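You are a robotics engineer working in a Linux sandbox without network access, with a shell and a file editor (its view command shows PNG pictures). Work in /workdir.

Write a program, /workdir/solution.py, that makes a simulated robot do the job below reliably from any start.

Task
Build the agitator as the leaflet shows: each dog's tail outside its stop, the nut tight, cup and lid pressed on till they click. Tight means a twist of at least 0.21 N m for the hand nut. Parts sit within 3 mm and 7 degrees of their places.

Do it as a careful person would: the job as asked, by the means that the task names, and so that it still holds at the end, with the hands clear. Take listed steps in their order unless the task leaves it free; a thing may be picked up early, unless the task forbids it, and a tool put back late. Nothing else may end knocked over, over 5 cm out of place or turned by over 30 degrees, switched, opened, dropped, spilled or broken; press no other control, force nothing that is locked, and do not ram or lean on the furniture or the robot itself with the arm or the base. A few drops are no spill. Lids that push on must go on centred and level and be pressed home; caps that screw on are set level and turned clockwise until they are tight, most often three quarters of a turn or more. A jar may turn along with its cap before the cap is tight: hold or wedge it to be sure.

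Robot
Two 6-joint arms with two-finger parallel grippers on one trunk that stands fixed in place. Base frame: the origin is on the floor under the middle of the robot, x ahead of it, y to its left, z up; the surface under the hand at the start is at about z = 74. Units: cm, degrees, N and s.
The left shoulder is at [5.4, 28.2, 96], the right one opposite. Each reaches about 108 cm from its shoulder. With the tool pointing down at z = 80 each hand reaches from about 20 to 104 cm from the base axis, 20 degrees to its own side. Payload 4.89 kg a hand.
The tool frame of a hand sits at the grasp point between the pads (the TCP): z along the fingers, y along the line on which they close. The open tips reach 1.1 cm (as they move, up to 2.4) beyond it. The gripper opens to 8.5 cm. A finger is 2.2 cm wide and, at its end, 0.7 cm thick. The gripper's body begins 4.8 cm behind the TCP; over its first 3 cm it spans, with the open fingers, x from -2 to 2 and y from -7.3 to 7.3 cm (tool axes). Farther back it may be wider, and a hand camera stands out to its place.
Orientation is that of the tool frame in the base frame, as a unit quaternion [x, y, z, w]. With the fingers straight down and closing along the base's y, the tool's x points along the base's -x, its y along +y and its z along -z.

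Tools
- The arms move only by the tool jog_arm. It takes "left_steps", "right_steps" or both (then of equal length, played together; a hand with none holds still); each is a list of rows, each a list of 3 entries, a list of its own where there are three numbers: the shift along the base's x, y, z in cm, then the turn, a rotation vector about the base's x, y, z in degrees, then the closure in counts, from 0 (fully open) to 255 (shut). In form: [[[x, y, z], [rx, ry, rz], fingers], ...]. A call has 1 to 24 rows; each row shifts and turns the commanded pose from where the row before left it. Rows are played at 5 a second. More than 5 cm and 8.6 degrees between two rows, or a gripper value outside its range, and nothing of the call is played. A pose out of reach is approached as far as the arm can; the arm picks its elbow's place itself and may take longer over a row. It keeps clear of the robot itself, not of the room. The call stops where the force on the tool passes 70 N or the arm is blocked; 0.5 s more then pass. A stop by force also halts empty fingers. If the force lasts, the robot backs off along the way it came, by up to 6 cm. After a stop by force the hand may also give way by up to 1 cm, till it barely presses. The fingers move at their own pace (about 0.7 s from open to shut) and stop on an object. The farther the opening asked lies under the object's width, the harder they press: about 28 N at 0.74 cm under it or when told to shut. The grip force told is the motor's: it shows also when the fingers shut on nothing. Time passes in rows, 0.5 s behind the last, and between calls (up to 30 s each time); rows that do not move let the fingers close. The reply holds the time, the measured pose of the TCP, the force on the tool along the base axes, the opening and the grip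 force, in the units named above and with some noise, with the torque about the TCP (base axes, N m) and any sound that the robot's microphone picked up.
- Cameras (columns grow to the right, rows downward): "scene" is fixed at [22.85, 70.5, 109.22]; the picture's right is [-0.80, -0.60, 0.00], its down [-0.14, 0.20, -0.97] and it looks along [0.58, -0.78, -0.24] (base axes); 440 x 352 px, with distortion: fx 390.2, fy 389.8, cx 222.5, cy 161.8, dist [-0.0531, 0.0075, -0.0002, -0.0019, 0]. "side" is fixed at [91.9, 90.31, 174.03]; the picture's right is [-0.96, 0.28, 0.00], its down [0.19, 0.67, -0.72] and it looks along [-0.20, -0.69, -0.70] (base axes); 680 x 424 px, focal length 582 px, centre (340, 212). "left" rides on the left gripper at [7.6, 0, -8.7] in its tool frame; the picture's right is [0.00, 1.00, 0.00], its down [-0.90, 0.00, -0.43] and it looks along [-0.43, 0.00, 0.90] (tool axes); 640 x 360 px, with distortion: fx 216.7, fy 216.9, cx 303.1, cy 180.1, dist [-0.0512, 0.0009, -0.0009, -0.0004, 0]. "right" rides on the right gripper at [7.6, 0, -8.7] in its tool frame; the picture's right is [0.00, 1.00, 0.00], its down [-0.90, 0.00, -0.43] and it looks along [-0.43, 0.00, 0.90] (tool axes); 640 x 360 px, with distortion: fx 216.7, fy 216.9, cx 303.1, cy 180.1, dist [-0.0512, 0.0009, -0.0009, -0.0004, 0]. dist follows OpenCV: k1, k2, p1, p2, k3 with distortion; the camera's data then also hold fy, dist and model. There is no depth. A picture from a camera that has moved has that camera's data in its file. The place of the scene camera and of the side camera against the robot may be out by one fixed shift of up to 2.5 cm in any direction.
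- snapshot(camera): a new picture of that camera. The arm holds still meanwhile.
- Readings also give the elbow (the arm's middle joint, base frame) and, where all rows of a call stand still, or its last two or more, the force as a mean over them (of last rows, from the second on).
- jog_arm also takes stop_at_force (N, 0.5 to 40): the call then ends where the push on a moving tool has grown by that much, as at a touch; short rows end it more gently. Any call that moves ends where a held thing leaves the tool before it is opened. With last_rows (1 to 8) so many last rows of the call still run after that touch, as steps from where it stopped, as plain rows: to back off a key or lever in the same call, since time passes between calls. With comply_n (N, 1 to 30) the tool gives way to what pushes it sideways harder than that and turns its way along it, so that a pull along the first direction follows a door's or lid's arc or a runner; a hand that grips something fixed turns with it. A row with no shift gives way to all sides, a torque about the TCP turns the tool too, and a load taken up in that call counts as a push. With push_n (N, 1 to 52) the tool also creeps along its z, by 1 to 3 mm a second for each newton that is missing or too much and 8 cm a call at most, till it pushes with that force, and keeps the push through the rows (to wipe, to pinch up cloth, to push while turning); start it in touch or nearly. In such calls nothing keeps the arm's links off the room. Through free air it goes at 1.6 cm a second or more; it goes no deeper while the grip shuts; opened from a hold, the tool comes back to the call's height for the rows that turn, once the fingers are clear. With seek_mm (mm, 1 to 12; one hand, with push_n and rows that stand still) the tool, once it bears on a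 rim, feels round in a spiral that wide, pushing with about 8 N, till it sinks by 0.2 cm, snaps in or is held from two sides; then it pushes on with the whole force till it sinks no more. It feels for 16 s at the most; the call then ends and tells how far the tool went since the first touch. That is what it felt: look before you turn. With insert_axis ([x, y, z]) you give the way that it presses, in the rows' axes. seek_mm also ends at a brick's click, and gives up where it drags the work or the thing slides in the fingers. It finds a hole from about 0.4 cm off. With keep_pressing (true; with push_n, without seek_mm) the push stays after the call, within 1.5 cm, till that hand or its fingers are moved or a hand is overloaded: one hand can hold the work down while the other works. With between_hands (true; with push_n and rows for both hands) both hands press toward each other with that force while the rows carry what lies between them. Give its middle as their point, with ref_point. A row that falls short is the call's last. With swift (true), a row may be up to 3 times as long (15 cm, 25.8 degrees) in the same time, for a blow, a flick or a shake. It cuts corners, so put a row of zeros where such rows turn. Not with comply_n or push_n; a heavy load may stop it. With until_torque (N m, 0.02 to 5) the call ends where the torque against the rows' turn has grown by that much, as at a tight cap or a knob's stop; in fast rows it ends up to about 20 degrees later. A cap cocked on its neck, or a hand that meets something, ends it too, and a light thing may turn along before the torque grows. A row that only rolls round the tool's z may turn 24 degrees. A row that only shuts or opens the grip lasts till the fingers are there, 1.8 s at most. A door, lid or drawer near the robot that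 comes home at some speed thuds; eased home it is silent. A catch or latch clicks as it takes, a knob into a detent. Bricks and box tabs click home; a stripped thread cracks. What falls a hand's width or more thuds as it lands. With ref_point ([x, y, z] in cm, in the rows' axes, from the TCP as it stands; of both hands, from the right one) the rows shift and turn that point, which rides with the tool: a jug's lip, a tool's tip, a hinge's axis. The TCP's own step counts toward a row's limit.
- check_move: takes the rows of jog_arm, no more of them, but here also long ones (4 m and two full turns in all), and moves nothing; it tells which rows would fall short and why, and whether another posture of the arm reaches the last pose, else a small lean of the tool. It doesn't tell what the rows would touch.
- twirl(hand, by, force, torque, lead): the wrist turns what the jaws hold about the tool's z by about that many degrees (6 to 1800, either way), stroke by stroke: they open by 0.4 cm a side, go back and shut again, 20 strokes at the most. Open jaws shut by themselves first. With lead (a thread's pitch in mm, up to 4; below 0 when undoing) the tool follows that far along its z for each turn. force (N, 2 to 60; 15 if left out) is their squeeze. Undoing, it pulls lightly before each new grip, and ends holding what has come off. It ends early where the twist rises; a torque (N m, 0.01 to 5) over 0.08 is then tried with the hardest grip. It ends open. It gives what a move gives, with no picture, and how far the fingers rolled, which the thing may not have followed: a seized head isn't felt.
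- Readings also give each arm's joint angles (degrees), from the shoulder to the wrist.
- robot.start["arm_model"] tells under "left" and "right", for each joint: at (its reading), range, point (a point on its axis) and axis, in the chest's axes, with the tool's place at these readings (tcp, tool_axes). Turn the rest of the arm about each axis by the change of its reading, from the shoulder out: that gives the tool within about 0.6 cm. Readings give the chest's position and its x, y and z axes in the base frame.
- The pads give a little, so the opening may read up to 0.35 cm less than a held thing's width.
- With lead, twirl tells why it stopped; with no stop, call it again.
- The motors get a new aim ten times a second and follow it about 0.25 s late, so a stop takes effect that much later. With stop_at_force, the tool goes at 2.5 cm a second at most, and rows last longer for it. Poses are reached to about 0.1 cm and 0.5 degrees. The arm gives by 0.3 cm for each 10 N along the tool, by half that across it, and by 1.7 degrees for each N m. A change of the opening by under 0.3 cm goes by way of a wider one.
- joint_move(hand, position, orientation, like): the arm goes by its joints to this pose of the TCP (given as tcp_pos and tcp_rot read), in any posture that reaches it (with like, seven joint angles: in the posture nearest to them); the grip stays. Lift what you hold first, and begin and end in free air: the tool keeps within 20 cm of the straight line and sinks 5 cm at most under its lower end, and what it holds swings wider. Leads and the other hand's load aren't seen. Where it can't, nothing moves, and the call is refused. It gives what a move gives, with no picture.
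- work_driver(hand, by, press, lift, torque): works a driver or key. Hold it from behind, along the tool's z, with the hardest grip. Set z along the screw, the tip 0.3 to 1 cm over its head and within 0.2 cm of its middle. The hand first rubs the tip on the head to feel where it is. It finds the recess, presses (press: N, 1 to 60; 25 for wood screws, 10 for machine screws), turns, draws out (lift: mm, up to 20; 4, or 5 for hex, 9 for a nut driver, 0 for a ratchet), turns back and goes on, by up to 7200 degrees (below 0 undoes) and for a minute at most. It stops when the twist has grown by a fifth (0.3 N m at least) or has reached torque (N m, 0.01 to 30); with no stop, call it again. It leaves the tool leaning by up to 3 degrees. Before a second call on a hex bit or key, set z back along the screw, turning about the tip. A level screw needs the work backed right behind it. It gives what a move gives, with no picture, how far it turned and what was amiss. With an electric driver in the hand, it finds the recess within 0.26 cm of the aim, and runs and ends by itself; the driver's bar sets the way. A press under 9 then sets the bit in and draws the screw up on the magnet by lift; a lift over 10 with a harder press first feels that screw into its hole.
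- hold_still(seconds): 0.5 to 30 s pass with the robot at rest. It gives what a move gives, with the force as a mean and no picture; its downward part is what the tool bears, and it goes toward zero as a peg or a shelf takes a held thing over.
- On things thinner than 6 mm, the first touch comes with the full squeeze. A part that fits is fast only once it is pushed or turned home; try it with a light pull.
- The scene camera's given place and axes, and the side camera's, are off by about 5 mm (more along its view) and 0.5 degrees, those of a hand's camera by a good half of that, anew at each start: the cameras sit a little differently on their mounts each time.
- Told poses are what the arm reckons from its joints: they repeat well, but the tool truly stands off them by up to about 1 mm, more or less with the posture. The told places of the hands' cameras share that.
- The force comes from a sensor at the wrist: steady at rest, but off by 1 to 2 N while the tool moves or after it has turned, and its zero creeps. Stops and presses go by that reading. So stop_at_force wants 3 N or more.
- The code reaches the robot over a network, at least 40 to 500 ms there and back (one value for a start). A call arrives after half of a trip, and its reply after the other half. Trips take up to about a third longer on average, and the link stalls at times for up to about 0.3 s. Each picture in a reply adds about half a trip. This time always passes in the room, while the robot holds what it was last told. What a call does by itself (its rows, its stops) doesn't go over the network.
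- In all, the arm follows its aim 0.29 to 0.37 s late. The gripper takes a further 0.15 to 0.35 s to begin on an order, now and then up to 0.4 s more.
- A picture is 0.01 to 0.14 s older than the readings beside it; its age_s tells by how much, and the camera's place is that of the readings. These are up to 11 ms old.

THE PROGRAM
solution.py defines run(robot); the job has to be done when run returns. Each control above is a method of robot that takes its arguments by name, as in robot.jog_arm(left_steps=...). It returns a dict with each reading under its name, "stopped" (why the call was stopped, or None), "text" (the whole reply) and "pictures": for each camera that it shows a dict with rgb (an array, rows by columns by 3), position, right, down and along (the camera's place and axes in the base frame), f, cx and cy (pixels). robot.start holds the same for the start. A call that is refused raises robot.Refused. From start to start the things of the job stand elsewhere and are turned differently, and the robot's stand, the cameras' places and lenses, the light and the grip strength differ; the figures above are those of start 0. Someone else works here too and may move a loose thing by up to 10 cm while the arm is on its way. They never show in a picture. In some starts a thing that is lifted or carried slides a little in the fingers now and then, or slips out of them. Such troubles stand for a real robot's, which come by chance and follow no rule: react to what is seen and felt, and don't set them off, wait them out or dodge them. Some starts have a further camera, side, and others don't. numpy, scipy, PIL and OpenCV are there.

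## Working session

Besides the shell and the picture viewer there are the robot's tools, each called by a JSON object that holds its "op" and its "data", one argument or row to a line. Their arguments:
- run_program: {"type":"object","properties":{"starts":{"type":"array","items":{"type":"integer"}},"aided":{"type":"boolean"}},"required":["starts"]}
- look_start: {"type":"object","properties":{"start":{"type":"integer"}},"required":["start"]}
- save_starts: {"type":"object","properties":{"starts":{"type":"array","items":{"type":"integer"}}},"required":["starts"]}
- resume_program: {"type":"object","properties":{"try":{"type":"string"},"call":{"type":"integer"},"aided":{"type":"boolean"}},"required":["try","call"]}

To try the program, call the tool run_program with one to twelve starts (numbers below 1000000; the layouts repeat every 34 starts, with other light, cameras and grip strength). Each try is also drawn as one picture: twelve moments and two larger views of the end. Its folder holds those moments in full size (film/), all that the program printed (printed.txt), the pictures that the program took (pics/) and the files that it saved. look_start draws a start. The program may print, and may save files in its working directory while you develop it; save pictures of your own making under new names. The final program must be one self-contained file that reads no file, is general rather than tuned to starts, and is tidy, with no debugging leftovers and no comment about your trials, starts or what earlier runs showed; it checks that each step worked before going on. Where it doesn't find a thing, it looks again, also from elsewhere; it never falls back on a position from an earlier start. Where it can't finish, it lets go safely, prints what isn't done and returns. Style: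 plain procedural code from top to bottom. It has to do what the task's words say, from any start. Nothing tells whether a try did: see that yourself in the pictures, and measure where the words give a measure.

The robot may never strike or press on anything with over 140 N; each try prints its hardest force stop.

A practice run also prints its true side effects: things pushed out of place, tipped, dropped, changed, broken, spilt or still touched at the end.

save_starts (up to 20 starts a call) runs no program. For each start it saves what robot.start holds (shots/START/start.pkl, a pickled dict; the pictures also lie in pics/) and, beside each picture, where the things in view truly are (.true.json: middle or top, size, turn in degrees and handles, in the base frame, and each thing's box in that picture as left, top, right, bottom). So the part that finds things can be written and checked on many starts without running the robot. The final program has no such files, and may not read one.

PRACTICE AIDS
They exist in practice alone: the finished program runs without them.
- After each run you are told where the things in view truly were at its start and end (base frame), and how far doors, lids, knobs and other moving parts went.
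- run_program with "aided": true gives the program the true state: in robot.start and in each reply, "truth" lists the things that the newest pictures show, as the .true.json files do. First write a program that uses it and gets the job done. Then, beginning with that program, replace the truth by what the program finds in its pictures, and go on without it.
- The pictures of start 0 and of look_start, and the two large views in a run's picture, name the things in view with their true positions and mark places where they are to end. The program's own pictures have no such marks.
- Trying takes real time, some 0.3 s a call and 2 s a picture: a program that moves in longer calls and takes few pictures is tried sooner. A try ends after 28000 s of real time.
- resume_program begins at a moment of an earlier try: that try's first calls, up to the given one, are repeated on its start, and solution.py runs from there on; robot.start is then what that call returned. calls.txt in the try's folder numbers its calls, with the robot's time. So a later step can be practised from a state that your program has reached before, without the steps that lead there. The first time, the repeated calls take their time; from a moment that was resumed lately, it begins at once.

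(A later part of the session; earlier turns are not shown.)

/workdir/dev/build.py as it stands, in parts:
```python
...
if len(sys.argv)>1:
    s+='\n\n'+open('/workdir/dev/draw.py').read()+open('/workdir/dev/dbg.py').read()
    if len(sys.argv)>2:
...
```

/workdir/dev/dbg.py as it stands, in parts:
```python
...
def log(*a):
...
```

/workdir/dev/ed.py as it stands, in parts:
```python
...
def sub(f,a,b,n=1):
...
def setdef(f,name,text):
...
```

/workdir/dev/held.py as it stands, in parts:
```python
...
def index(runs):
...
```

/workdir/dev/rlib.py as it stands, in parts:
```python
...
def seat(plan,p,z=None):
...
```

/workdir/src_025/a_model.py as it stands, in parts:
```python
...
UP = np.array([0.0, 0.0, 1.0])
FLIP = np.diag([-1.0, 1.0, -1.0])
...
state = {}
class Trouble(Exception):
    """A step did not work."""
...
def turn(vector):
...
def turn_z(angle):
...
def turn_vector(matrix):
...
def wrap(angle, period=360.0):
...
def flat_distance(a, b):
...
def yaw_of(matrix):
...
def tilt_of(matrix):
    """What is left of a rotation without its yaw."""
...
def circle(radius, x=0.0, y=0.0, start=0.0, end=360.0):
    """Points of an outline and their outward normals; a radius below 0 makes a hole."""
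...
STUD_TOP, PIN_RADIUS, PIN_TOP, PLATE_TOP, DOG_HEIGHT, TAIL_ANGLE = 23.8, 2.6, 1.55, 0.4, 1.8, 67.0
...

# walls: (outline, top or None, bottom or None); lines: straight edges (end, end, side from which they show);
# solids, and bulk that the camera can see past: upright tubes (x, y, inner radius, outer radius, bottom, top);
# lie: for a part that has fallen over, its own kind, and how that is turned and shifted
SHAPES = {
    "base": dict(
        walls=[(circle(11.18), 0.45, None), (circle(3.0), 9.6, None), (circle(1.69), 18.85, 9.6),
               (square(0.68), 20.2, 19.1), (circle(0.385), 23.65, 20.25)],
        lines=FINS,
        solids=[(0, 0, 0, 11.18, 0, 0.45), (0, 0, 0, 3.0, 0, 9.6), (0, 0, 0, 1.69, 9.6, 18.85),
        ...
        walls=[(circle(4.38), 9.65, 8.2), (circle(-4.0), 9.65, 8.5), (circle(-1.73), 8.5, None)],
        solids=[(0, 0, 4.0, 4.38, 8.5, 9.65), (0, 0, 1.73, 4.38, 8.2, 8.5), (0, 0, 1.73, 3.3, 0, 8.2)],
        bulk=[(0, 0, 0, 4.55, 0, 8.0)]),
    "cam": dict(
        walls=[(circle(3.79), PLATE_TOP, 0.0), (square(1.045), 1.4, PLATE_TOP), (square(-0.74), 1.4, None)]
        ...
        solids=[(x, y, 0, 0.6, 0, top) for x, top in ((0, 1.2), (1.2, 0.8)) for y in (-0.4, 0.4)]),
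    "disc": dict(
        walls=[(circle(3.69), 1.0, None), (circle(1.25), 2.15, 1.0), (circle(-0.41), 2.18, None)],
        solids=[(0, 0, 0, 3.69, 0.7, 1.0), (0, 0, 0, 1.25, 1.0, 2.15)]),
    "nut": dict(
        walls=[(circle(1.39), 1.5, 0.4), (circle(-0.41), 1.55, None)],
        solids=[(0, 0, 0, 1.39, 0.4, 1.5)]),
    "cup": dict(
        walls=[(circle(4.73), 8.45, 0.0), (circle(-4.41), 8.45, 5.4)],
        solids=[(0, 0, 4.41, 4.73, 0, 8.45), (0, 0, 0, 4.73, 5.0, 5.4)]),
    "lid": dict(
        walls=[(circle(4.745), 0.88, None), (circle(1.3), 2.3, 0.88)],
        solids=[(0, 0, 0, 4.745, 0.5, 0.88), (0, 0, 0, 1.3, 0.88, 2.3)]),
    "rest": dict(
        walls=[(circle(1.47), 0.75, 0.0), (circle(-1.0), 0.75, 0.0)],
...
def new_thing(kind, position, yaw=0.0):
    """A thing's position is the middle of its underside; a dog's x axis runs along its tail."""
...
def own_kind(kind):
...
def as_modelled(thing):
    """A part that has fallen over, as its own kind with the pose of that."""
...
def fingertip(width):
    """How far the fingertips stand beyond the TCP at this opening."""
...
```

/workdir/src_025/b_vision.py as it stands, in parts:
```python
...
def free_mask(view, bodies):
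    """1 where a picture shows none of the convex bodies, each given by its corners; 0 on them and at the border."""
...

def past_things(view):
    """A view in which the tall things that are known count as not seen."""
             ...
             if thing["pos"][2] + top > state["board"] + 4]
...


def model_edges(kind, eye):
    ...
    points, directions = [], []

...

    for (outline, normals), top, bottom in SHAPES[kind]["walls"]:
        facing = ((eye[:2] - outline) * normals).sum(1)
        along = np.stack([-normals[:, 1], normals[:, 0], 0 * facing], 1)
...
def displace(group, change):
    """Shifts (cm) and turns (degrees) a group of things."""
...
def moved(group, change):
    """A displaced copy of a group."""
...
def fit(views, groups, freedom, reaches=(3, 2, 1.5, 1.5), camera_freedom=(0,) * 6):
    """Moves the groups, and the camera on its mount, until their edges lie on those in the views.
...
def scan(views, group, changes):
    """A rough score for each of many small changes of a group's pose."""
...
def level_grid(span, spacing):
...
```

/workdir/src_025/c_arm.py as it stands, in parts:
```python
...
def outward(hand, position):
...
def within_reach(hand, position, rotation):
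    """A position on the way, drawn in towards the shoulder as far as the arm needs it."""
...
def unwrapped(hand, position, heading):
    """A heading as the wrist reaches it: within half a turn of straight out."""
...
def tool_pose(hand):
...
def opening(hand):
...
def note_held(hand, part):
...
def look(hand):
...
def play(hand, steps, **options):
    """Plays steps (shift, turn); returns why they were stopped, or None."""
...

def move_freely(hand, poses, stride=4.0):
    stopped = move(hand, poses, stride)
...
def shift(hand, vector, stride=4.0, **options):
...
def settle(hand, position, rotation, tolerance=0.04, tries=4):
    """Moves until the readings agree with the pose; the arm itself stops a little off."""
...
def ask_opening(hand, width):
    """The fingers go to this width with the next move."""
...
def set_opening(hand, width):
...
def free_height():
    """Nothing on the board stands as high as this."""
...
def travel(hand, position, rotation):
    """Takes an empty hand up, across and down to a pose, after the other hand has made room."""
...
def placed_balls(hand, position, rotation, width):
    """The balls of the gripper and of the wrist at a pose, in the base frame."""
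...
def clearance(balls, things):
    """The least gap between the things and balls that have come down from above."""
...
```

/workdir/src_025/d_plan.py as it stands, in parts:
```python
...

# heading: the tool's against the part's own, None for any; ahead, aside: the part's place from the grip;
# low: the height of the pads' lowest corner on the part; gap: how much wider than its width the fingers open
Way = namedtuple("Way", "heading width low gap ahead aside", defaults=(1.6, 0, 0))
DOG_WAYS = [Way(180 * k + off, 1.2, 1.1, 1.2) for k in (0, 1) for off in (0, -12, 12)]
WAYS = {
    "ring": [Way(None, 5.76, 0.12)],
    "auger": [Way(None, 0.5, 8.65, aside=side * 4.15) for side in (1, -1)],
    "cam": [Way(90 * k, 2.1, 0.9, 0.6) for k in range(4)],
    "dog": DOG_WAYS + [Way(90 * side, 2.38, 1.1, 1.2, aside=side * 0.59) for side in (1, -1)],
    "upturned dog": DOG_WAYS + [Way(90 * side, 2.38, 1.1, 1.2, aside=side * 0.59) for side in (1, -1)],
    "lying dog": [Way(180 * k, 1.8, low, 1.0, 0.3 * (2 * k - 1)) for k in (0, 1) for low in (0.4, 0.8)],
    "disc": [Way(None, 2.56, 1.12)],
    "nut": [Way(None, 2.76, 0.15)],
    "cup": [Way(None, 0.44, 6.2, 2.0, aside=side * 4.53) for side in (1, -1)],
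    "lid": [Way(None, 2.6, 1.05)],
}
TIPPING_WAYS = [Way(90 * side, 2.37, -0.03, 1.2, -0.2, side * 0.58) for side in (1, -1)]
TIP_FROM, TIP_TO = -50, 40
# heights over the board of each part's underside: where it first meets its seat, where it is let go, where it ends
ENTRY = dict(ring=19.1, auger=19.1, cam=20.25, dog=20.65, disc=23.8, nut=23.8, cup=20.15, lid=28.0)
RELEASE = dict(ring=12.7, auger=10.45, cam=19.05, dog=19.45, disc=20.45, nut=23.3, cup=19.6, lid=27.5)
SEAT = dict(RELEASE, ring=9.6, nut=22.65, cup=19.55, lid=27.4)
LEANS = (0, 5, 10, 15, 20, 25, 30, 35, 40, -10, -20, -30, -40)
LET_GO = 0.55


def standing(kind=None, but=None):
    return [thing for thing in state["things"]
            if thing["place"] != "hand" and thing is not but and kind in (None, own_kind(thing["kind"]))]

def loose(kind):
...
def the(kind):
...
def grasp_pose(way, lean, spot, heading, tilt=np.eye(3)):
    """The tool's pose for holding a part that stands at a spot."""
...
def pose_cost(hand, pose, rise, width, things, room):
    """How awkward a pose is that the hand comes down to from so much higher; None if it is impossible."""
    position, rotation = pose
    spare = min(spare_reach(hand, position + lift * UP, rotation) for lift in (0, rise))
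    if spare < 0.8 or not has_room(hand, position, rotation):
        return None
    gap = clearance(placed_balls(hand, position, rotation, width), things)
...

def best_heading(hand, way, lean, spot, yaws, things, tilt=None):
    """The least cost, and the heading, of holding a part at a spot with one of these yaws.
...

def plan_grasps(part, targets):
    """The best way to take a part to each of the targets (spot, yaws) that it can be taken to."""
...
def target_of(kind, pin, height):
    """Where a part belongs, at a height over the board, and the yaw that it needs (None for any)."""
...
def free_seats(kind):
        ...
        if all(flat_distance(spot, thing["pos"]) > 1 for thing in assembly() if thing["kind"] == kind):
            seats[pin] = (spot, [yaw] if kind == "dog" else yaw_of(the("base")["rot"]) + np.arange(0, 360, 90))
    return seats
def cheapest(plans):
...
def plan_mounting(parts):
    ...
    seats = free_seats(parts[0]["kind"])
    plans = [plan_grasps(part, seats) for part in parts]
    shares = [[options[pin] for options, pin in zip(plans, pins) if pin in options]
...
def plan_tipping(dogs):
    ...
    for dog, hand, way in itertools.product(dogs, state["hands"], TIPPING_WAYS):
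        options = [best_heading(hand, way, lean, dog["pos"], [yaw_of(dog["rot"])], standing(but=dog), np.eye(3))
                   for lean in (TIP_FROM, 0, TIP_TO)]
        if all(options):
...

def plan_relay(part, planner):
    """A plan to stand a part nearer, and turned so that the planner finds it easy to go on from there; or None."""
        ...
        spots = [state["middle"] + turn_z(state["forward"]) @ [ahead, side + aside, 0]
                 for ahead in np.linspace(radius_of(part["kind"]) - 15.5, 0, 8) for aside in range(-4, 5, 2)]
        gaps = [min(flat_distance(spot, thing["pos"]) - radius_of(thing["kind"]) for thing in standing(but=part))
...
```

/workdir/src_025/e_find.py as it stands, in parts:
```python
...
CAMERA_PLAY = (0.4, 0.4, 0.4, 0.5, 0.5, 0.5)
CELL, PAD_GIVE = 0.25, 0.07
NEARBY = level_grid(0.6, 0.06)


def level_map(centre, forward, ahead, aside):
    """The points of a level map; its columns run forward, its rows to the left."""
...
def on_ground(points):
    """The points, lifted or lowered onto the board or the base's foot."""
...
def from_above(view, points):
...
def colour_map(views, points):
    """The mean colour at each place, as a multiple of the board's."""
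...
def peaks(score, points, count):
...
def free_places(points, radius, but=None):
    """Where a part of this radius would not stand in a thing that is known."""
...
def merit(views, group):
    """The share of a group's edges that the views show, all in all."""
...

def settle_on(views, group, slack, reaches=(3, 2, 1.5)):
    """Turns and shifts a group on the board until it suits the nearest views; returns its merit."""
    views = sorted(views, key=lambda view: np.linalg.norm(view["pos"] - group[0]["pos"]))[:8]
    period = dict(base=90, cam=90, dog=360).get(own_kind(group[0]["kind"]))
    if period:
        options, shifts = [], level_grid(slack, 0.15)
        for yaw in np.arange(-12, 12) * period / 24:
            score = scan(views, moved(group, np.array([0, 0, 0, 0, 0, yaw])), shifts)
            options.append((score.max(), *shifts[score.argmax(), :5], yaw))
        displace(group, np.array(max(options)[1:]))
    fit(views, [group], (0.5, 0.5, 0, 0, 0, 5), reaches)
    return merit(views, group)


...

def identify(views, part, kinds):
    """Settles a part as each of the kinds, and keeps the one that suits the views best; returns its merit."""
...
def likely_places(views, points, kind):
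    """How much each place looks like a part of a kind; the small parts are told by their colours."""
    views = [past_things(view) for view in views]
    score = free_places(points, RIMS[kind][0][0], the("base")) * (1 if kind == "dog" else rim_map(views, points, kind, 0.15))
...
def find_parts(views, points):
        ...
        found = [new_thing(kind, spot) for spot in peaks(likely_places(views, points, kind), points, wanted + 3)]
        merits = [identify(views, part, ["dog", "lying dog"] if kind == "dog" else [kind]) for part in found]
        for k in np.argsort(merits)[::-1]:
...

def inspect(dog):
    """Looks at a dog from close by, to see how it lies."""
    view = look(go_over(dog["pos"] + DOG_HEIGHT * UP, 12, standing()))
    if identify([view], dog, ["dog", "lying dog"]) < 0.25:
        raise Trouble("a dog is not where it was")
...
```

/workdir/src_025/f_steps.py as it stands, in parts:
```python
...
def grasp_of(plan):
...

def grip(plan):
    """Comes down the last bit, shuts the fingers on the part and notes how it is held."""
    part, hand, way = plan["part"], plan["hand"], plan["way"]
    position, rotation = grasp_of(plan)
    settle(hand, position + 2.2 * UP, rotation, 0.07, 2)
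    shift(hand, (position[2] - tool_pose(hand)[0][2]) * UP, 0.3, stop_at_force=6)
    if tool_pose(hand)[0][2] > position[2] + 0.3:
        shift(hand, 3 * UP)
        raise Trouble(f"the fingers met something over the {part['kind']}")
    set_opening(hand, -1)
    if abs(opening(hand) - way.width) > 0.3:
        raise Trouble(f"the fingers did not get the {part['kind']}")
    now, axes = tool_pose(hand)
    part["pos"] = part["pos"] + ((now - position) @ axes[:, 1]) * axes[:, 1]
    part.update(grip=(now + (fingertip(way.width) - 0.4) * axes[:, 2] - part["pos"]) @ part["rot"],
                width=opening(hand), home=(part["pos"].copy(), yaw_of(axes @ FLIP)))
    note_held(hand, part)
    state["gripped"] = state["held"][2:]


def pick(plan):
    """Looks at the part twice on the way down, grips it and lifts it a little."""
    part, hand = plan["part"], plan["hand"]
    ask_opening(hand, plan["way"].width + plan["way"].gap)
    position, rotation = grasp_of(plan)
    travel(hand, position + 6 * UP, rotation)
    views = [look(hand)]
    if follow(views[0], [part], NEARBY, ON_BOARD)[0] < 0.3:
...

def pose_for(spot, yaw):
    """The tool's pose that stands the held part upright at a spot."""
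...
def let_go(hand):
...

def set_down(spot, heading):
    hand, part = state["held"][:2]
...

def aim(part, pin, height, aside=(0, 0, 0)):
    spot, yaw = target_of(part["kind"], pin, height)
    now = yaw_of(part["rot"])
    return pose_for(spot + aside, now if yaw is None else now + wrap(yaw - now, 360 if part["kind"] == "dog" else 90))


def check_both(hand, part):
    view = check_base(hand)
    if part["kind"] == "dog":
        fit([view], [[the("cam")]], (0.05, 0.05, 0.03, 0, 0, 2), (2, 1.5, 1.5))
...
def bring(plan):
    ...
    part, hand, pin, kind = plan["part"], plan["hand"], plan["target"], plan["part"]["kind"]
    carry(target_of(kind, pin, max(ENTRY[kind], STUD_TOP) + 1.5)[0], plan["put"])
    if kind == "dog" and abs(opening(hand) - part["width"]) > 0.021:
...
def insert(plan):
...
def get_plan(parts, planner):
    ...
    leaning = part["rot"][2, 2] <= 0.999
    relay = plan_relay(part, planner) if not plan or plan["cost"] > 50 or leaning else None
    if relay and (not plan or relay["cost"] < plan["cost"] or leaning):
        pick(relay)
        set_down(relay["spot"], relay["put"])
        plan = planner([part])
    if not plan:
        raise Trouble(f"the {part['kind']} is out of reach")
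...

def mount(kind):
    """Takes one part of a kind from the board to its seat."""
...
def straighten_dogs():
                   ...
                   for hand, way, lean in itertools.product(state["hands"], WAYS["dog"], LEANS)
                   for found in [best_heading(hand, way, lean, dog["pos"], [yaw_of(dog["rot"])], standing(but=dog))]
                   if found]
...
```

View /tmp/h.png

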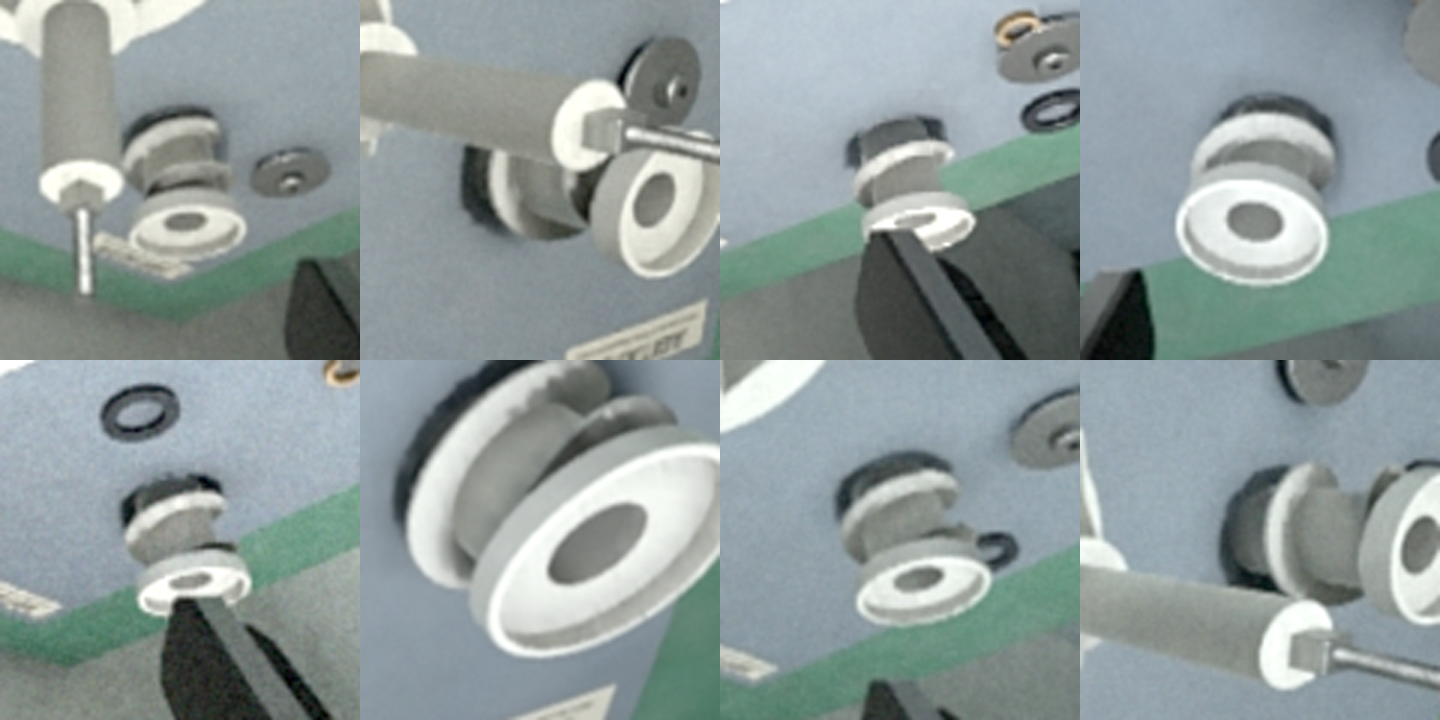

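```bash
cd /workdir && grep -E "IDENT|FOUND (dog|lying|rest)|NOTE S" runs/025_start10/log.txt | cut -c1-200; cat > /tmp/e.py <<'EOF'
import sys; sys.path.insert(0,'/workdir/dev')
from ed import *
# ---- model
sub(A,'''# walls: (outline, top or None, bottom or None); lines: straight edges (end, end, side from which they show);
# solids, and bulk that the camera can see past: upright tubes (x, y, inner radius, outer radius, bottom, top);
# lie: for a part that has fallen over, its own kind, and how that is turned and shifted
''','''
def upturned(kind, radius, height):
    return dict(lie=(kind, turn([180, 0, 0]), (0, 0, height)), solids=[(0, 0, 0, radius, 0, height)])


def lying(kind, radius, height):
    return dict(lie=(kind, turn([0, 90, 0]), (-height / 2, 0, radius)),
                solids=[(0, 0, 0, np.hypot(radius, height / 2), 0, 2 * radius)])


# walls, and low walls that only count when seen from low down: (outline, top or None, bottom or None)
# lines: straight edges (end, end, side from which they show)
# solids, and bulk that the camera can see past: upright tubes (x, y, inner radius, outer radius, bottom, top)
# lie: for a part that has fallen over, its own kind, and how that is turned and shifted
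''')
sub(A,'''        solids=[(0, 0, 4.0, 4.38, 8.5, 9.65), (0, 0, 1.73, 4.38, 8.2, 8.5), (0, 0, 1.73, 3.3, 0, 8.2)],
        bulk=[(0, 0, 0, 4.55, 0, 8.0)]),
''','''        low_walls=[(circle(2.88), 8.2, 0.0), (circle(-1.73), None, 0.0)],
        solids=[(0, 0, 4.0, 4.38, 8.5, 9.65), (0, 0, 1.73, 4.38, 8.2, 8.5), (0, 0, 1.73, 2.88, 0, 8.2)],
        bulk=[(0, 0, 0, 4.55, 0, 8.0)]),
    "upturned auger": upturned("auger", 4.55, 9.65),
    "lying auger": lying("auger", 4.38, 9.65),
''')
sub(A,'''    "disc": dict(
        walls=[(circle(3.69), 1.0, None), (circle(1.25), 2.15, 1.0), (circle(-0.41), 2.18, None)],
        solids=[(0, 0, 0, 3.69, 0.7, 1.0), (0, 0, 0, 1.25, 1.0, 2.15)]),
''','''    "stray dog": dict(
        solids=[(0, 0, 0, 1.3, 0, DOG_HEIGHT)]),
    "disc": dict(
        walls=[(circle(3.69), 1.0, None), (circle(1.25), 2.15, 1.0), (circle(-0.41), 2.18, None)],
        low_walls=[(circle(3.69), None, 0.7), (circle(-0.41), None, 0.0)],
        solids=[(0, 0, 0, 3.69, 0.7, 1.0), (0, 0, 0, 1.25, 1.0, 2.15)]),
    "upturned disc": upturned("disc", 3.69, 2.18),
''')
sub(A,'''        solids=[(0, 0, 0, 1.39, 0.4, 1.5)]),
''','''        low_walls=[(circle(-0.41), None, 0.0)],
        solids=[(0, 0, 0, 1.39, 0.4, 1.5)]),
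    "upturned nut": upturned("nut", 1.39, 1.55),
    "lying nut": lying("nut", 1.39, 1.55),
''')
sub(A,'''        solids=[(0, 0, 4.41, 4.73, 0, 8.45), (0, 0, 0, 4.73, 5.0, 5.4)]),
''','''        low_walls=[(circle(-4.41), 5.0, 0.0)],
        solids=[(0, 0, 4.41, 4.73, 0, 8.45), (0, 0, 0, 4.73, 5.0, 5.4)]),
    "upturned cup": upturned("cup", 4.73, 8.45),
    "lying cup": lying("cup", 4.73, 8.45),
''')
sub(A,'''        solids=[(0, 0, 0, 4.745, 0.5, 0.88), (0, 0, 0, 1.3, 0.88, 2.3)]),
''','''        low_walls=[(circle(4.745), None, 0.5), (circle(4.3), None, 0.0)],
        solids=[(0, 0, 0, 4.745, 0.5, 0.88), (0, 0, 0, 1.3, 0.88, 2.3)]),
    "upturned lid": upturned("lid", 4.745, 2.3),
''')
setdef(A,'radius_of','''
def described_as(part, kind):
    """The same part in the same pose, told as another of its kinds."""
    own = as_modelled(part)
    _, rotation, offset = SHAPES[kind].get("lie", (kind, np.eye(3), np.zeros(3)))
    return dict(own, kind=kind, pos=own["pos"] - own["rot"] @ rotation.T @ offset, rot=own["rot"] @ rotation.T)


def radius_of(kind):
    return max([np.hypot(x, y) + outer for x, y, _, outer, _, _ in SHAPES[kind]["solids"]], default=0.0)


def top_of(kind):
    return max(solid[5] for solid in SHAPES[kind]["solids"])
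''')
# ---- vision
sub(B,'''    for (outline, normals), top, bottom in SHAPES[kind]["walls"]:
''','''    low_walls = SHAPES[kind].get("low_walls", []) if eye[2] < 0.5 * np.hypot(*eye[:2]) else []
    for (outline, normals), top, bottom in SHAPES[kind]["walls"] + low_walls:
''')
setdef(B,'past_things','''
def past_things(view, things):
    """A view in which the tall ones among the things count as not seen."""
    tubes = []
    for thing in things:
        for x, y, _, outer, bottom, top in SHAPES[thing["kind"]]["solids"]:
            if thing["pos"][2] + top > state["board"] + 4:
                ends = [np.insert(circle(outer + 0.2, x, y)[0], 2, height, axis=1) for height in (bottom, top)]
                tubes.append(thing["pos"] + np.vstack(ends) @ thing["rot"].T)
    return dict(view, free=view["free"] * free_mask(view, tubes))
''')
sub(E,'past_things(view) for','past_things(view, standing()) for')
# ---- arm
setdef(C,'move','''
def between(hand, start, end, stride):
    """Poses along a straight line, turning the way that the wrist's range allows."""
    first, last = (unwrapped(hand, position, yaw_of(rotation @ FLIP)) for position, rotation in (start, end))
    tilt = turn_z(-first) @ start[1] @ FLIP
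    tipping = turn_vector(tilt.T @ turn_z(-last) @ end[1] @ FLIP)
    count = int(max(np.linalg.norm(end[0] - start[0]) / stride, (abs(last - first) + np.linalg.norm(tipping)) / 8.2))
    return [(start[0] + share * (end[0] - start[0]),
             turn_z(first + share * (last - first)) @ tilt @ turn(share * tipping) @ FLIP)
            for share in np.linspace(0, 1, count + 2)]


def move(hand, poses, stride=4.0):
    """Goes through the poses in straight lines."""
    path = [tool_pose(hand)]
    for start, end in zip(path + poses, poses):
        for position, rotation in between(hand, start, end, stride)[1:]:
            path.append((within_reach(hand, position, rotation), rotation))
    path[-1] = poses[-1]
    stopped = play(hand, [(p1 - p0, turn_vector(r1 @ r0.T)) for (p0, r0), (p1, r1) in zip(path, path[1:])])
    if stopped:
        raise Trouble(stopped)
''')
setdef(C,'move_freely','')
import re
for f in (C,E,F,G): s=open(f).read(); open(f,'w').write(s.replace('move_freely(','move('))
# ---- plan
s=open(P).read(); i=s.index("# heading: the tool's"); j=s.index('TIP_FROM, TIP_TO')
s=s[:i]+'''# heading: the tool's against the part's own, None for any; ahead, aside: the part's place from the grip
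# low: the height of the pads' lowest corner on the part; gap: how much wider than its width the fingers open
# effort: how much less it is liked; slack: how far the width may be off; room: the room wanted round the gripper
LEANS = (0, 5, 10, 15, 20, 25, 30, 35, 40, -10, -20, -30, -40)
Way = namedtuple("Way", "heading width low gap ahead aside effort leans slack room",
                 defaults=(1.6, 0, 0, 0, LEANS, 0.3, 1.2))
DOG_WAYS = ([Way(180 * k + off, 1.2, 1.1, 1.2, effort=0.3 * abs(off)) for k in (0, 1) for off in (0, -12, 12)]
            + [Way(90 * side, 2.38, 1.1, 1.2, aside=side * 0.59, effort=15) for side in (1, -1)])
CUP_WAYS = [Way(None, 0.44, 6.2, 2.0, aside=side * 4.53) for side in (1, -1)]
WAYS = {
    "ring": [Way(None, 5.76, 0.12)],
    "auger": [Way(None, 0.5, 8.65, aside=side * 4.15) for side in (1, -1)],
    "upturned auger": [Way(None, 5.76, 8.6, leans=(40, 50, 60, -40, -50, -60))],
    "cam": [Way(90 * k, 2.1, 0.9, 0.6) for k in range(4)],
    "dog": DOG_WAYS,
    "upturned dog": DOG_WAYS,
    "lying dog": [Way(180 * k, 1.8, low, 1.0, 0.3 * (2 * k - 1), effort=effort)
                  for k in (0, 1) for low, effort in ((0.4, 0), (0.8, 15))],
    "disc": [Way(None, 2.56, 1.12)],
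    "nut": [Way(None, 2.76, 0.15)],
    "upturned nut": [Way(None, 2.76, 0.1, leans=(40, -40))],
    "cup": CUP_WAYS,
    "upturned cup": CUP_WAYS,
    "lid": [Way(None, 2.6, 1.05)],
}
TIPPING_WAYS = [Way(90 * side, 2.37, -0.03, 1.2, -0.2, side * 0.58) for side in (1, -1)]
'''+s[j:]
s=s.replace('LEANS = (0, 5, 10, 15, 20, 25, 30, 35, 40, -10, -20, -30, -40)\nLET_GO','LET_GO')
open(P,'w').write(s)
sub(P,'''    position, rotation = pose
    spare = min''','''    position, rotation = pose
    if rotation[2, 2] > -0.45:
        return None
    spare = min''')
setdef(P,'best_heading','''
def way_out(rotation, tilt):
    """The direction in which the tool draws back from a part: up, or backwards from one that lies on its side."""
    return UP if tilt[2, 2] > 0.8 else -rotation[:, 2]


def place_of(part):
    return part["pos"], [yaw_of(part["rot"])], tilt_of(part["rot"])


def best_heading(hand, way, lean, place, things, picking=False):
    """The least cost, and the heading, of holding a part at a place (spot, choice of yaws, tilt); or None."""
    spot, yaws, tilt = place
    headings = outward(hand, spot) + np.arange(-180, 180, 15) if way.heading is None else np.add(yaws, way.heading)
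    gap, room = (way.gap, way.room) if picking else (LET_GO, 0.3)
    options, rise = [], max(free_height() - spot[2], 1.0)
    for heading in headings:
        position, rotation = grasp_pose(way, lean, spot, heading, tilt)
        costs = [pose_cost(hand, (position + back * way_out(rotation, tilt), rotation), rise, way.width + gap, things, room)
                 for back in ([0] if tilt[2, 2] > 0.8 else [0, 6])]
        if None not in costs:
            options.append((max(costs), heading))
    return min(options, default=None)
''')
setdef(P,'plan_grasps','''
def plan_grasps(part, places, ways):
    """The best way to take a part to each of the places that it can be taken to."""
    plans, others = {}, standing(but=part)
    for hand, way in itertools.product(state["hands"], ways):
        for lean in way.leans:
            effort = way.effort + 0.3 * abs(lean) + 0.03 * max(0, abs(lean) - 20) ** 2
            if all(key in plans and plans[key]["cost"] < effort for key in places):
                continue
            pick = best_heading(hand, way, lean, place_of(part), others, True)
            for key, place in places.items() if pick else []:
                put = best_heading(hand, way, lean, place, others)
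                if put and (key not in plans or effort + pick[0] + put[0] < plans[key]["cost"]):
                    plans[key] = dict(cost=effort + pick[0] + put[0], part=part, hand=hand, way=way, lean=lean,
                                      pick=pick[1], put=put[1], target=key)
    return plans
''')
sub(P,'''if thing["place"] != "hand" and thing is not but and kind in (None, own_kind(thing["kind"]))]''','''if thing["place"] != "hand" and thing["name"] != (but and but["name"])
            and kind in (None, own_kind(thing["kind"]))]''')
sub(P,'''            seats[pin] = (spot, [yaw] if kind == "dog" else yaw_of(the("base")["rot"]) + np.arange(0, 360, 90))''',
'''            yaws = [yaw] if kind == "dog" else yaw_of(the("base")["rot"]) + np.arange(0, 360, 90)
            seats[pin] = (spot, yaws, np.eye(3))''')
sub(P,'plan_grasps(part, seats) for','plan_grasps(part, seats, WAYS[part["kind"]]) for')
sub(P,'''        options = [best_heading(hand, way, lean, dog["pos"], [yaw_of(dog["rot"])], standing(but=dog), np.eye(3))
                   for lean in (TIP_FROM, 0, TIP_TO)]''','''        options = [best_heading(hand, way, lean, place_of(dog), standing(but=dog), True) for lean in (TIP_FROM, 0, TIP_TO)]''')
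setdef(P,'plan_relay','''
def plan_righting(parts):
    """A plan to stand a lying part upright where it is, or None."""
    part = described_as(parts[0], own_kind(parts[0]["kind"]))
    return cheapest(plan_grasps(part, {0: (parts[0]["pos"], [0], np.eye(3))}, WAYS[part["kind"]]).values())


def free_spots(part, radius):
    """Spots on the board with room for a part: the best one of each strip, near rather than far."""
    spots, things = [], standing(but=part)
    for side in (-33, -22, -11, 11, 22, 33):
        options = []
        for ahead, aside in itertools.product(np.arange(radius - 15.5, 8, 1.5), range(side - 4, side + 5, 2)):
            spot = state["middle"] + turn_z(state["forward"]) @ [ahead, aside, 0]
            gap = min(flat_distance(spot, thing["pos"]) - radius_of(thing["kind"]) for thing in things) - radius
            if gap > 1.5:
                options.append((min(gap, 6) - 0.15 * ahead, *spot))
        spots += [np.array(max(options)[1:])] if options else []
    return spots


def plan_relay(part, kind, planner, ways):
    """A plan to put a part down elsewhere as a kind, turned so that the planner finds it easy to go on; or None."""
    yaws = range(0, 360, 30) if "dog" in kind or "lying" in kind else [yaw_of(part["rot"])]
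    rests = [dict(part, kind=kind, pos=spot, rot=turn_z(yaw), place="table")
             for spot in free_spots(part, radius_of(kind)) for yaw in yaws]
    places = {key: place_of(described_as(rest, part["kind"])) for key, rest in enumerate(rests)}
    plans = []
    for key, plan in plan_grasps(part, places, ways).items():
        onward = planner([rests[key]])
        if onward:
            plans.append(dict(plan, place=places[key], rest=rests[key], cost=plan["cost"] + onward["cost"]))
    return cheapest(plans)


def stray_ways(outline):
    """Ways to pinch a dog of which only the outline about its middle is known; narrow and low ones are liked best."""
    ways = []
    for heading, low, ahead in itertools.product(range(0, 360, 15), (0.3, 0.8, 1.3), (0, -0.5, 0.5)):
        across = outline @ turn_z(heading)[:, 1]
        width = np.ptp(across)
        ways.append(Way(heading, width, low, 0.9, ahead, width / 2 - across.max(), 30 * width + 15 * low + 10 * abs(ahead),
                        slack=max(0.4, width - 0.9), room=0.4))
    return sorted(ways, key=lambda way: way.effort)
''')
# ---- steps
setdef(F,'grip','''
def grip(plan):
    """Comes in the last bit, shuts the fingers on the part and notes how it is held."""
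    part, hand, way = plan["part"], plan["hand"], plan["way"]
    position, rotation = grasp_of(plan)
    out = way_out(rotation, part["rot"])
    settle(hand, position + 2.2 * out, rotation, 0.07, 2)
    shift(hand, ((position - tool_pose(hand)[0]) @ out) * out, 0.3, stop_at_force=6)
    if (tool_pose(hand)[0] - position) @ out > 0.3:
        shift(hand, 4 * out)
        raise Trouble(f"the fingers met something over the {part['kind']}")
    set_opening(hand, -1)
    if abs(opening(hand) - way.width) > way.slack:
        set_opening(hand, way.width + way.gap)
        shift(hand, 4 * out)
        raise Trouble(f"the fingers did not get the {part['kind']}")
    now, axes = tool_pose(hand)
    part["pos"] = part["pos"] + ((now - position) @ axes[:, 1]) * axes[:, 1]
    part.update(grip=(now + (fingertip(way.width) - 0.4) * axes[:, 2] - part["pos"]) @ part["rot"],
                width=opening(hand), home=(now, axes, out))
    note_held(hand, part)
    state["gripped"] = state["held"][2:]
''')
sub(F,'''    travel(hand, position + 6 * UP, rotation)
    views = [look(hand)]''','''    out = way_out(rotation, part["rot"])
    travel(hand, position + 6 * out, rotation)
    views = [look(hand)]''')
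sub(F,'move(hand, [(position + 2.2 * UP, rotation)])','move(hand, [(position + 2.2 * out, rotation)])')
sub(F,'twice on the way down','twice on the way in')
setdef(F,'pose_for','')
setdef(F,'carry','''
def carry(position, rotation):
    """Takes the held part to a pose of the tool, low over the board and rising only where it has to."""
    hand, part, offset, held_axes = state["held"]
    radius, half, base = radius_of(part["kind"]), top_of(part["kind"]) / 2, the("base")["pos"]
    middle = offset + half * held_axes[:, 2]
    now, axes = tool_pose(hand)
    start, end = now + axes @ middle, position + rotation @ middle
    keep_out = radius_of("base") + radius + 0.5
    over_base = flat_distance(end, base) < keep_out or start[2] > state["board"] + 9
    poses, height = [], start[2]
    for place, axes in between(hand, (start, axes), (np.array([*end[:2], height]), rotation), 2.8):
        if flat_distance(place, base) < keep_out and over_base:
            height = max(height, free_height() + half)
        elif flat_distance(place, base) < keep_out and poses:
            place = base + (place - base) * keep_out / flat_distance(place, base)
        upright, tipped = abs(axes[2] @ held_axes[:, 2]), np.linalg.norm(axes[:2] @ held_axes[:, 2])
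        size, depth = np.hypot(radius, half * tipped), half * upright + radius * tipped
        for place[2] in np.arange(height, height + 40, 0.5):
            pose = within_reach(hand, place - axes @ middle, axes), axes
            load = [*pose[0] + axes @ middle + (size - depth) * UP, size]
            if clearance(np.vstack([placed_balls(hand, *pose, part["width"]), load]), standing()) > 0.9:
                break
        height = place[2]
        if poses and pose[0][2] > poses[-1][0][2] + 0.1:
            poses.append((np.array([*poses[-1][0][:2], pose[0][2]]), poses[-1][1]))
        poses.append(pose)
    move(hand, poses + [(position, rotation)])
''')
setdef(F,'set_down','''
def set_down(position, rotation, out):
    hand = state["held"][0]
    carry(position + 2 * UP, rotation)
    shift(hand, -2.5 * UP, 0.15, stop_at_force=4)
    let_go(hand)
    shift(hand, 5 * out, 1.0)


def relay(plan):
    """Takes a part to another place on the board."""
    if not plan:
        raise Trouble("the part is out of reach")
    spot, _, tilt = plan["place"]
    position, rotation = grasp_pose(plan["way"], plan["lean"], spot, plan["put"], tilt)
    pick(plan)
    set_down(position, rotation, way_out(rotation, tilt))
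    plan["part"].update(plan["rest"])
''')
setdef(F,'aim','''
def aim(part, pin, height, aside=(0, 0, 0)):
    """The tool's pose that stands the held part upright at a height over its seat."""
    _, _, offset, held_axes = state["held"]
    spot, yaw = target_of(part["kind"], pin, height)
    now = yaw_of(part["rot"])
    axes = turn_z(now if yaw is None else now + wrap(yaw - now, 360 if part["kind"] == "dog" else 90)) @ held_axes.T
    return spot + aside - axes @ offset, axes
''')
sub(F,'''    carry(target_of(kind, pin, max(ENTRY[kind], STUD_TOP) + 1.5)[0], plan["put"])''','''    spot = target_of(kind, pin, max(ENTRY[kind], STUD_TOP) + 1.5)[0]
    carry(*grasp_pose(plan["way"], plan["lean"], spot, plan["put"]))''')
sub(F,'''    relay = plan_relay(part, planner) if not plan or plan["cost"] > 50 or leaning else None
    if relay and (not plan or relay["cost"] < plan["cost"] or leaning):
        pick(relay)
        set_down(relay["spot"], relay["put"])
        plan = planner([part])
''','''    if not plan or plan["cost"] > 50 or leaning:
        detour = plan_relay(part, part["kind"], planner, WAYS[part["kind"]])
        if detour and (not plan or detour["cost"] < plan["cost"] or leaning):
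            relay(detour)
            plan = planner([part])
''')
sub(F,'''def mount(kind):''','''def stand_up(part):
    """Stands a fallen part upright; one whose top is out of reach is first laid down another way."""
    kind = own_kind(part["kind"])
    if "upturned " + kind not in WAYS:
        raise Trouble(f"the {kind} lies upside down")
    if not plan_righting([part]):
        part.update(described_as(part, "upturned " + kind))
        relay(plan_relay(part, "lying " + kind, plan_righting, WAYS[part["kind"]]))
    part.update(described_as(part, kind))
    relay(plan_relay(part, kind, plan_mounting, WAYS[kind]))


def clear_stray(outline):
    """Takes a dog that lies astray on the cam, with this outline, back to the board."""
    middle = outline.mean(0)
    dog = new_thing("stray dog", [*middle[:2], the("base")["pos"][2] + SEAT["dog"]])
    places = {key: (spot, range(0, 360, 45), np.eye(3)) for key, spot in enumerate(free_spots(dog, 3.0))}
    plan = cheapest(plan_grasps(dog, places, stray_ways(outline - middle)).values())
    if not plan:
        raise Trouble("there is no room to grip the dog on the cam")
    position, rotation = grasp_of(plan)
    ask_opening(plan["hand"], plan["way"].width + plan["way"].gap)
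    travel(plan["hand"], position + 3 * UP, rotation)
    grip(plan)
    shift(plan["hand"], 2.5 * UP, 0.5)
    set_down(*grasp_pose(plan["way"], plan["lean"], places[plan["target"]][0], plan["put"]), UP)


def mount(kind):''')
sub(F,'''best_heading(hand, way, lean, dog["pos"], [yaw_of(dog["rot"])], standing(but=dog))]''','''best_heading(hand, way, lean, place_of(dog), standing(but=dog))]''')
# ---- find
setdef(E,'settle_on','''
def settle_on(views, group, slack, reaches=(3, 2, 1.5)):
    """Turns and shifts a group on the board until it suits the nearest views; returns its merit."""
    views, kind = sorted(views, key=lambda view: np.linalg.norm(view["pos"] - group[0]["pos"]))[:8], group[0]["kind"]
    period = 360 if "lying" in kind else dict(base=90, cam=90, dog=360).get(kind, 0)
    options, shifts = [], level_grid(slack, 0.15)
    for yaw in np.unique(np.arange(-12, 12) * period / 24):
        score = scan(views, moved(group, np.array([0, 0, 0, 0, 0, yaw])), shifts)
        options.append((score.max(), *shifts[score.argmax(), :5], yaw))
    displace(group, np.array(max(options)[1:]))
    fit(views, [group], (0.5, 0.5, 0, 0, 0, 5), reaches)
    return merit(views, group)
''')
setdef(E,'identify','''
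def identify(views, part, kinds, slack):
    """Settles a part as each of the kinds, and keeps the one that suits the views best; returns its merit."""
    results = []
    for kind in kinds:
        trial = dict(part, kind=kind, pos=on_ground(part["pos"]), rot=np.eye(3))
        results.append((settle_on(views, [trial], slack), dict(trial)))
        if kind in UNSTEADY or flat_distance(trial["pos"], the("base")["pos"]) < radius_of("base") + radius_of(kind):
            fit(views, [[trial]], (0.3, 0.3, 0.3, 6, 6, 5), (5, 3, 2, 1.5))
            results.append((merit(views, [trial]) - 0.08, trial))
    score, best = max(results, key=lambda result: result[0])
    part.update(best)
    return score
''')
sub(E,'CELL, PAD_GIVE = 0.25, 0.07\n','CELL, PAD_GIVE = 0.25, 0.07\nUNSTEADY = ("disc", "upturned disc", "upturned lid", "lying auger")\n')
sub(E,'''        merits = [identify(views, part, ["dog", "lying dog"] if kind == "dog" else [kind]) for part in found]''','''        kinds, slack = (["dog", "lying dog"], 0.9) if kind == "dog" else ([kind], 0.15)
        merits = [identify(views, part, kinds, slack) for part in found]''')
sub(E,'identify([view], dog, ["dog", "lying dog"])','identify([view], dog, ["dog", "lying dog"], 0.9)')
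sub(E,'''def inspect(dog):''','''def find_fallen(views, kind):
    """Finds a part however it lies: where it seemed to stand, or where something unknown stands out from the board."""
    spots = [part["pos"] for part in loose(kind)]
    state["things"] = [thing for thing in state["things"] if thing["kind"] != kind]
    points = on_ground(level_map(state["middle"], state["forward"], 35, 65))
    colour = colour_map([past_things(view, standing()) for view in views], points + 0.5 * top_of(kind) * UP)
    odd = np.minimum(abs(np.log(colour + 0.02)).max(2), 0.4) * free_places(points, 1.0, the("base"))
    size = radius_of(kind) / CELL
    blobs = cv2.GaussianBlur(odd, (0, 0), 0.6 * size) - cv2.GaussianBlur(odd, (0, 0), 1.2 * size)
    spots += list(peaks(blobs, points, 5)) + list(peaks(likely_places(views, points, kind), points, 2))
    found = [new_thing(kind, spot) for spot in spots]
    kinds = [name for name in SHAPES if own_kind(name) == kind]
    merits = [identify(views, part, kinds, 0.5 * radius_of(kind)) for part in found]
    if max(merits, default=0) > 0.4:
        state["things"].append(found[np.argmax(merits)])


def find_stray(view):
    """The outline of something orange on the assembly that is no seated dog, or None."""
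    points = the("base")["pos"] + (SEAT["dog"] + 1.2) * UP + 0.3 * level_map(np.zeros(3), 0, 19, 19)
    image, free = from_above(past_things(view, standing("dog")), points)
    orange = (image[..., 0] - image[..., 2]) / (image[..., 0] + image[..., 2] + 1)
    count, labels = cv2.connectedComponents(((orange - np.median(orange)) * free > 0.17).astype(np.uint8))
    blobs = [points[labels == label] for label in range(1, count)]
    blobs = [blob for blob in blobs if len(blob) * (0.3 * CELL) ** 2 > 0.6 and flat_distance(blob.mean(0), the("base")["pos"]) < 4.4]
    return max(blobs, key=len, default=None)


def inspect(dog):''')
EOF
python /tmp/e.py && python dev/build.py
```

```text
[  4    5.4] NOTE S0@4
[ 34   65.9] FOUND rest table [72.82, 23.78, 74.88] 0.0 merit 0.47
[ 34   65.9] FOUND dog table [79.14, -24.46, 74.88] -124.9 merit 0.59
[ 34   65.9] FOUND dog table [61.85, -39.07, 74.88] 156.1 merit 0.58
[ 34   65.9] FOUND dog table [83.52, -35.75, 74.88] -78.4 merit 0.6
[ 34   65.9] FOUND dog table [83.11, -47.17, 74.88] -108.8 merit 0.53
[ 60  140.4] NOTE S1@60
[ 85  189.0] FOUND rest table [73.08, 23.63, 74.88] -0.0 merit 0.66
[ 85  189.0] FOUND dog table [83.51, -35.75, 74.88] -77.4 merit 0.62
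[ 85  189.0] FOUND dog table [79.15, -24.46, 74.88] -124.9 merit 0.58
[ 85  189.0] FOUND dog table [61.91, -39.12, 74.88] 154.7 merit 0.6
[ 85  189.0] FOUND lying dog table [83.24, -48.52, 74.88] 110.8 merit 0.58
[127  290.2] IDENT 047 dog 0.56 [83.62, -35.78, 74.88] -80 up [0.0, 0.0, 1.0]  err [-0.04, -0.05, -0.02] 2.0 tilt 0
[129  295.9] IDENT 048 dog 0.61 [79.15, -24.53, 74.88] -125 up [0.0, 0.0, 1.0]  err [-0.06, -0.04, -0.02] 1.6 tilt 0
[131  302.3] IDENT 049 dog 0.54 [61.97, -39.05, 74.88] 155 up [0.0, 0.0, 1.0]  err [0.0, 0.04, -0.02] -0.2 tilt 0
[133  308.4] IDENT 050 dog 0.37 [82.57, -48.54, 74.88] 64 up [0.0, 0.0, 1.0]  err [-0.64, -1.39, -0.02] -178.8 tilt 0
[164  365.8] NOTE S1@164
[190  419.7] FOUND dog built [80.89, -7.87, 94.36] -27.0 merit 0.49
[190  419.7] FOUND rest table [73.08, 23.61, 74.88] -0.0 merit 0.66
[190  419.7] FOUND dog table [62.96, -36.64, 74.88] 152.5 merit 0.62
[190  419.7] FOUND dog table [83.51, -35.75, 74.88] -77.1 merit 0.63
[190  419.7] FOUND lying dog table [83.24, -48.46, 74.88] 111.5 merit 0.57
[193  440.2] IDENT 070 dog 0.58 [62.93, -36.5, 74.88] 157 up [0.0, 0.0, 1.0]  err [-0.03, 0.18, -0.02] 1.2 tilt 0
[196  448.9] IDENT 071 dog 0.57 [83.62, -35.79, 74.88] -80 up [0.0, 0.0, 1.0]  err [-0.03, -0.06, -0.02] 2.2 tilt 0
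[198  454.4] IDENT 072 lying dog 0.21 [83.29, -48.27, 74.88] 76 up [0.0, 0.0, 1.0]  err [0.08, -1.13, -0.02] 13.4 tilt 0
[199  456.7] NOTE S2@199
[225  509.7] FOUND dog built [80.89, -7.82, 94.36] -26.6 merit 0.56
[225  509.7] FOUND rest table [73.06, 23.62, 74.88] -0.0 merit 0.63
[225  509.7] FOUND dog table [83.51, -35.74, 74.88] -76.4 merit 0.58
[225  509.7] FOUND dog table [62.97, -36.67, 74.88] 153.1 merit 0.56
[225  509.7] FOUND dog table [83.11, -47.15, 74.88] -108.5 merit 0.53
[227  526.5] IDENT 085 dog 0.56 [83.63, -35.78, 74.88] -80 up [0.0, 0.0, 1.0]  err [-0.02, -0.06, -0.02] 2.0 tilt 0
[230  535.5] IDENT 086 dog 0.59 [62.94, -36.51, 74.88] 156 up [0.0, 0.0, 1.0]  err [-0.02, 0.17, -0.02] 0.3 tilt 0
[233  544.9] IDENT 087 dog 0.5 [83.25, -47.19, 74.88] -116 up [0.0, 0.0, 1.0]  err [0.04, -0.04, -0.02] 0.5 tilt 0
1814 lines
```

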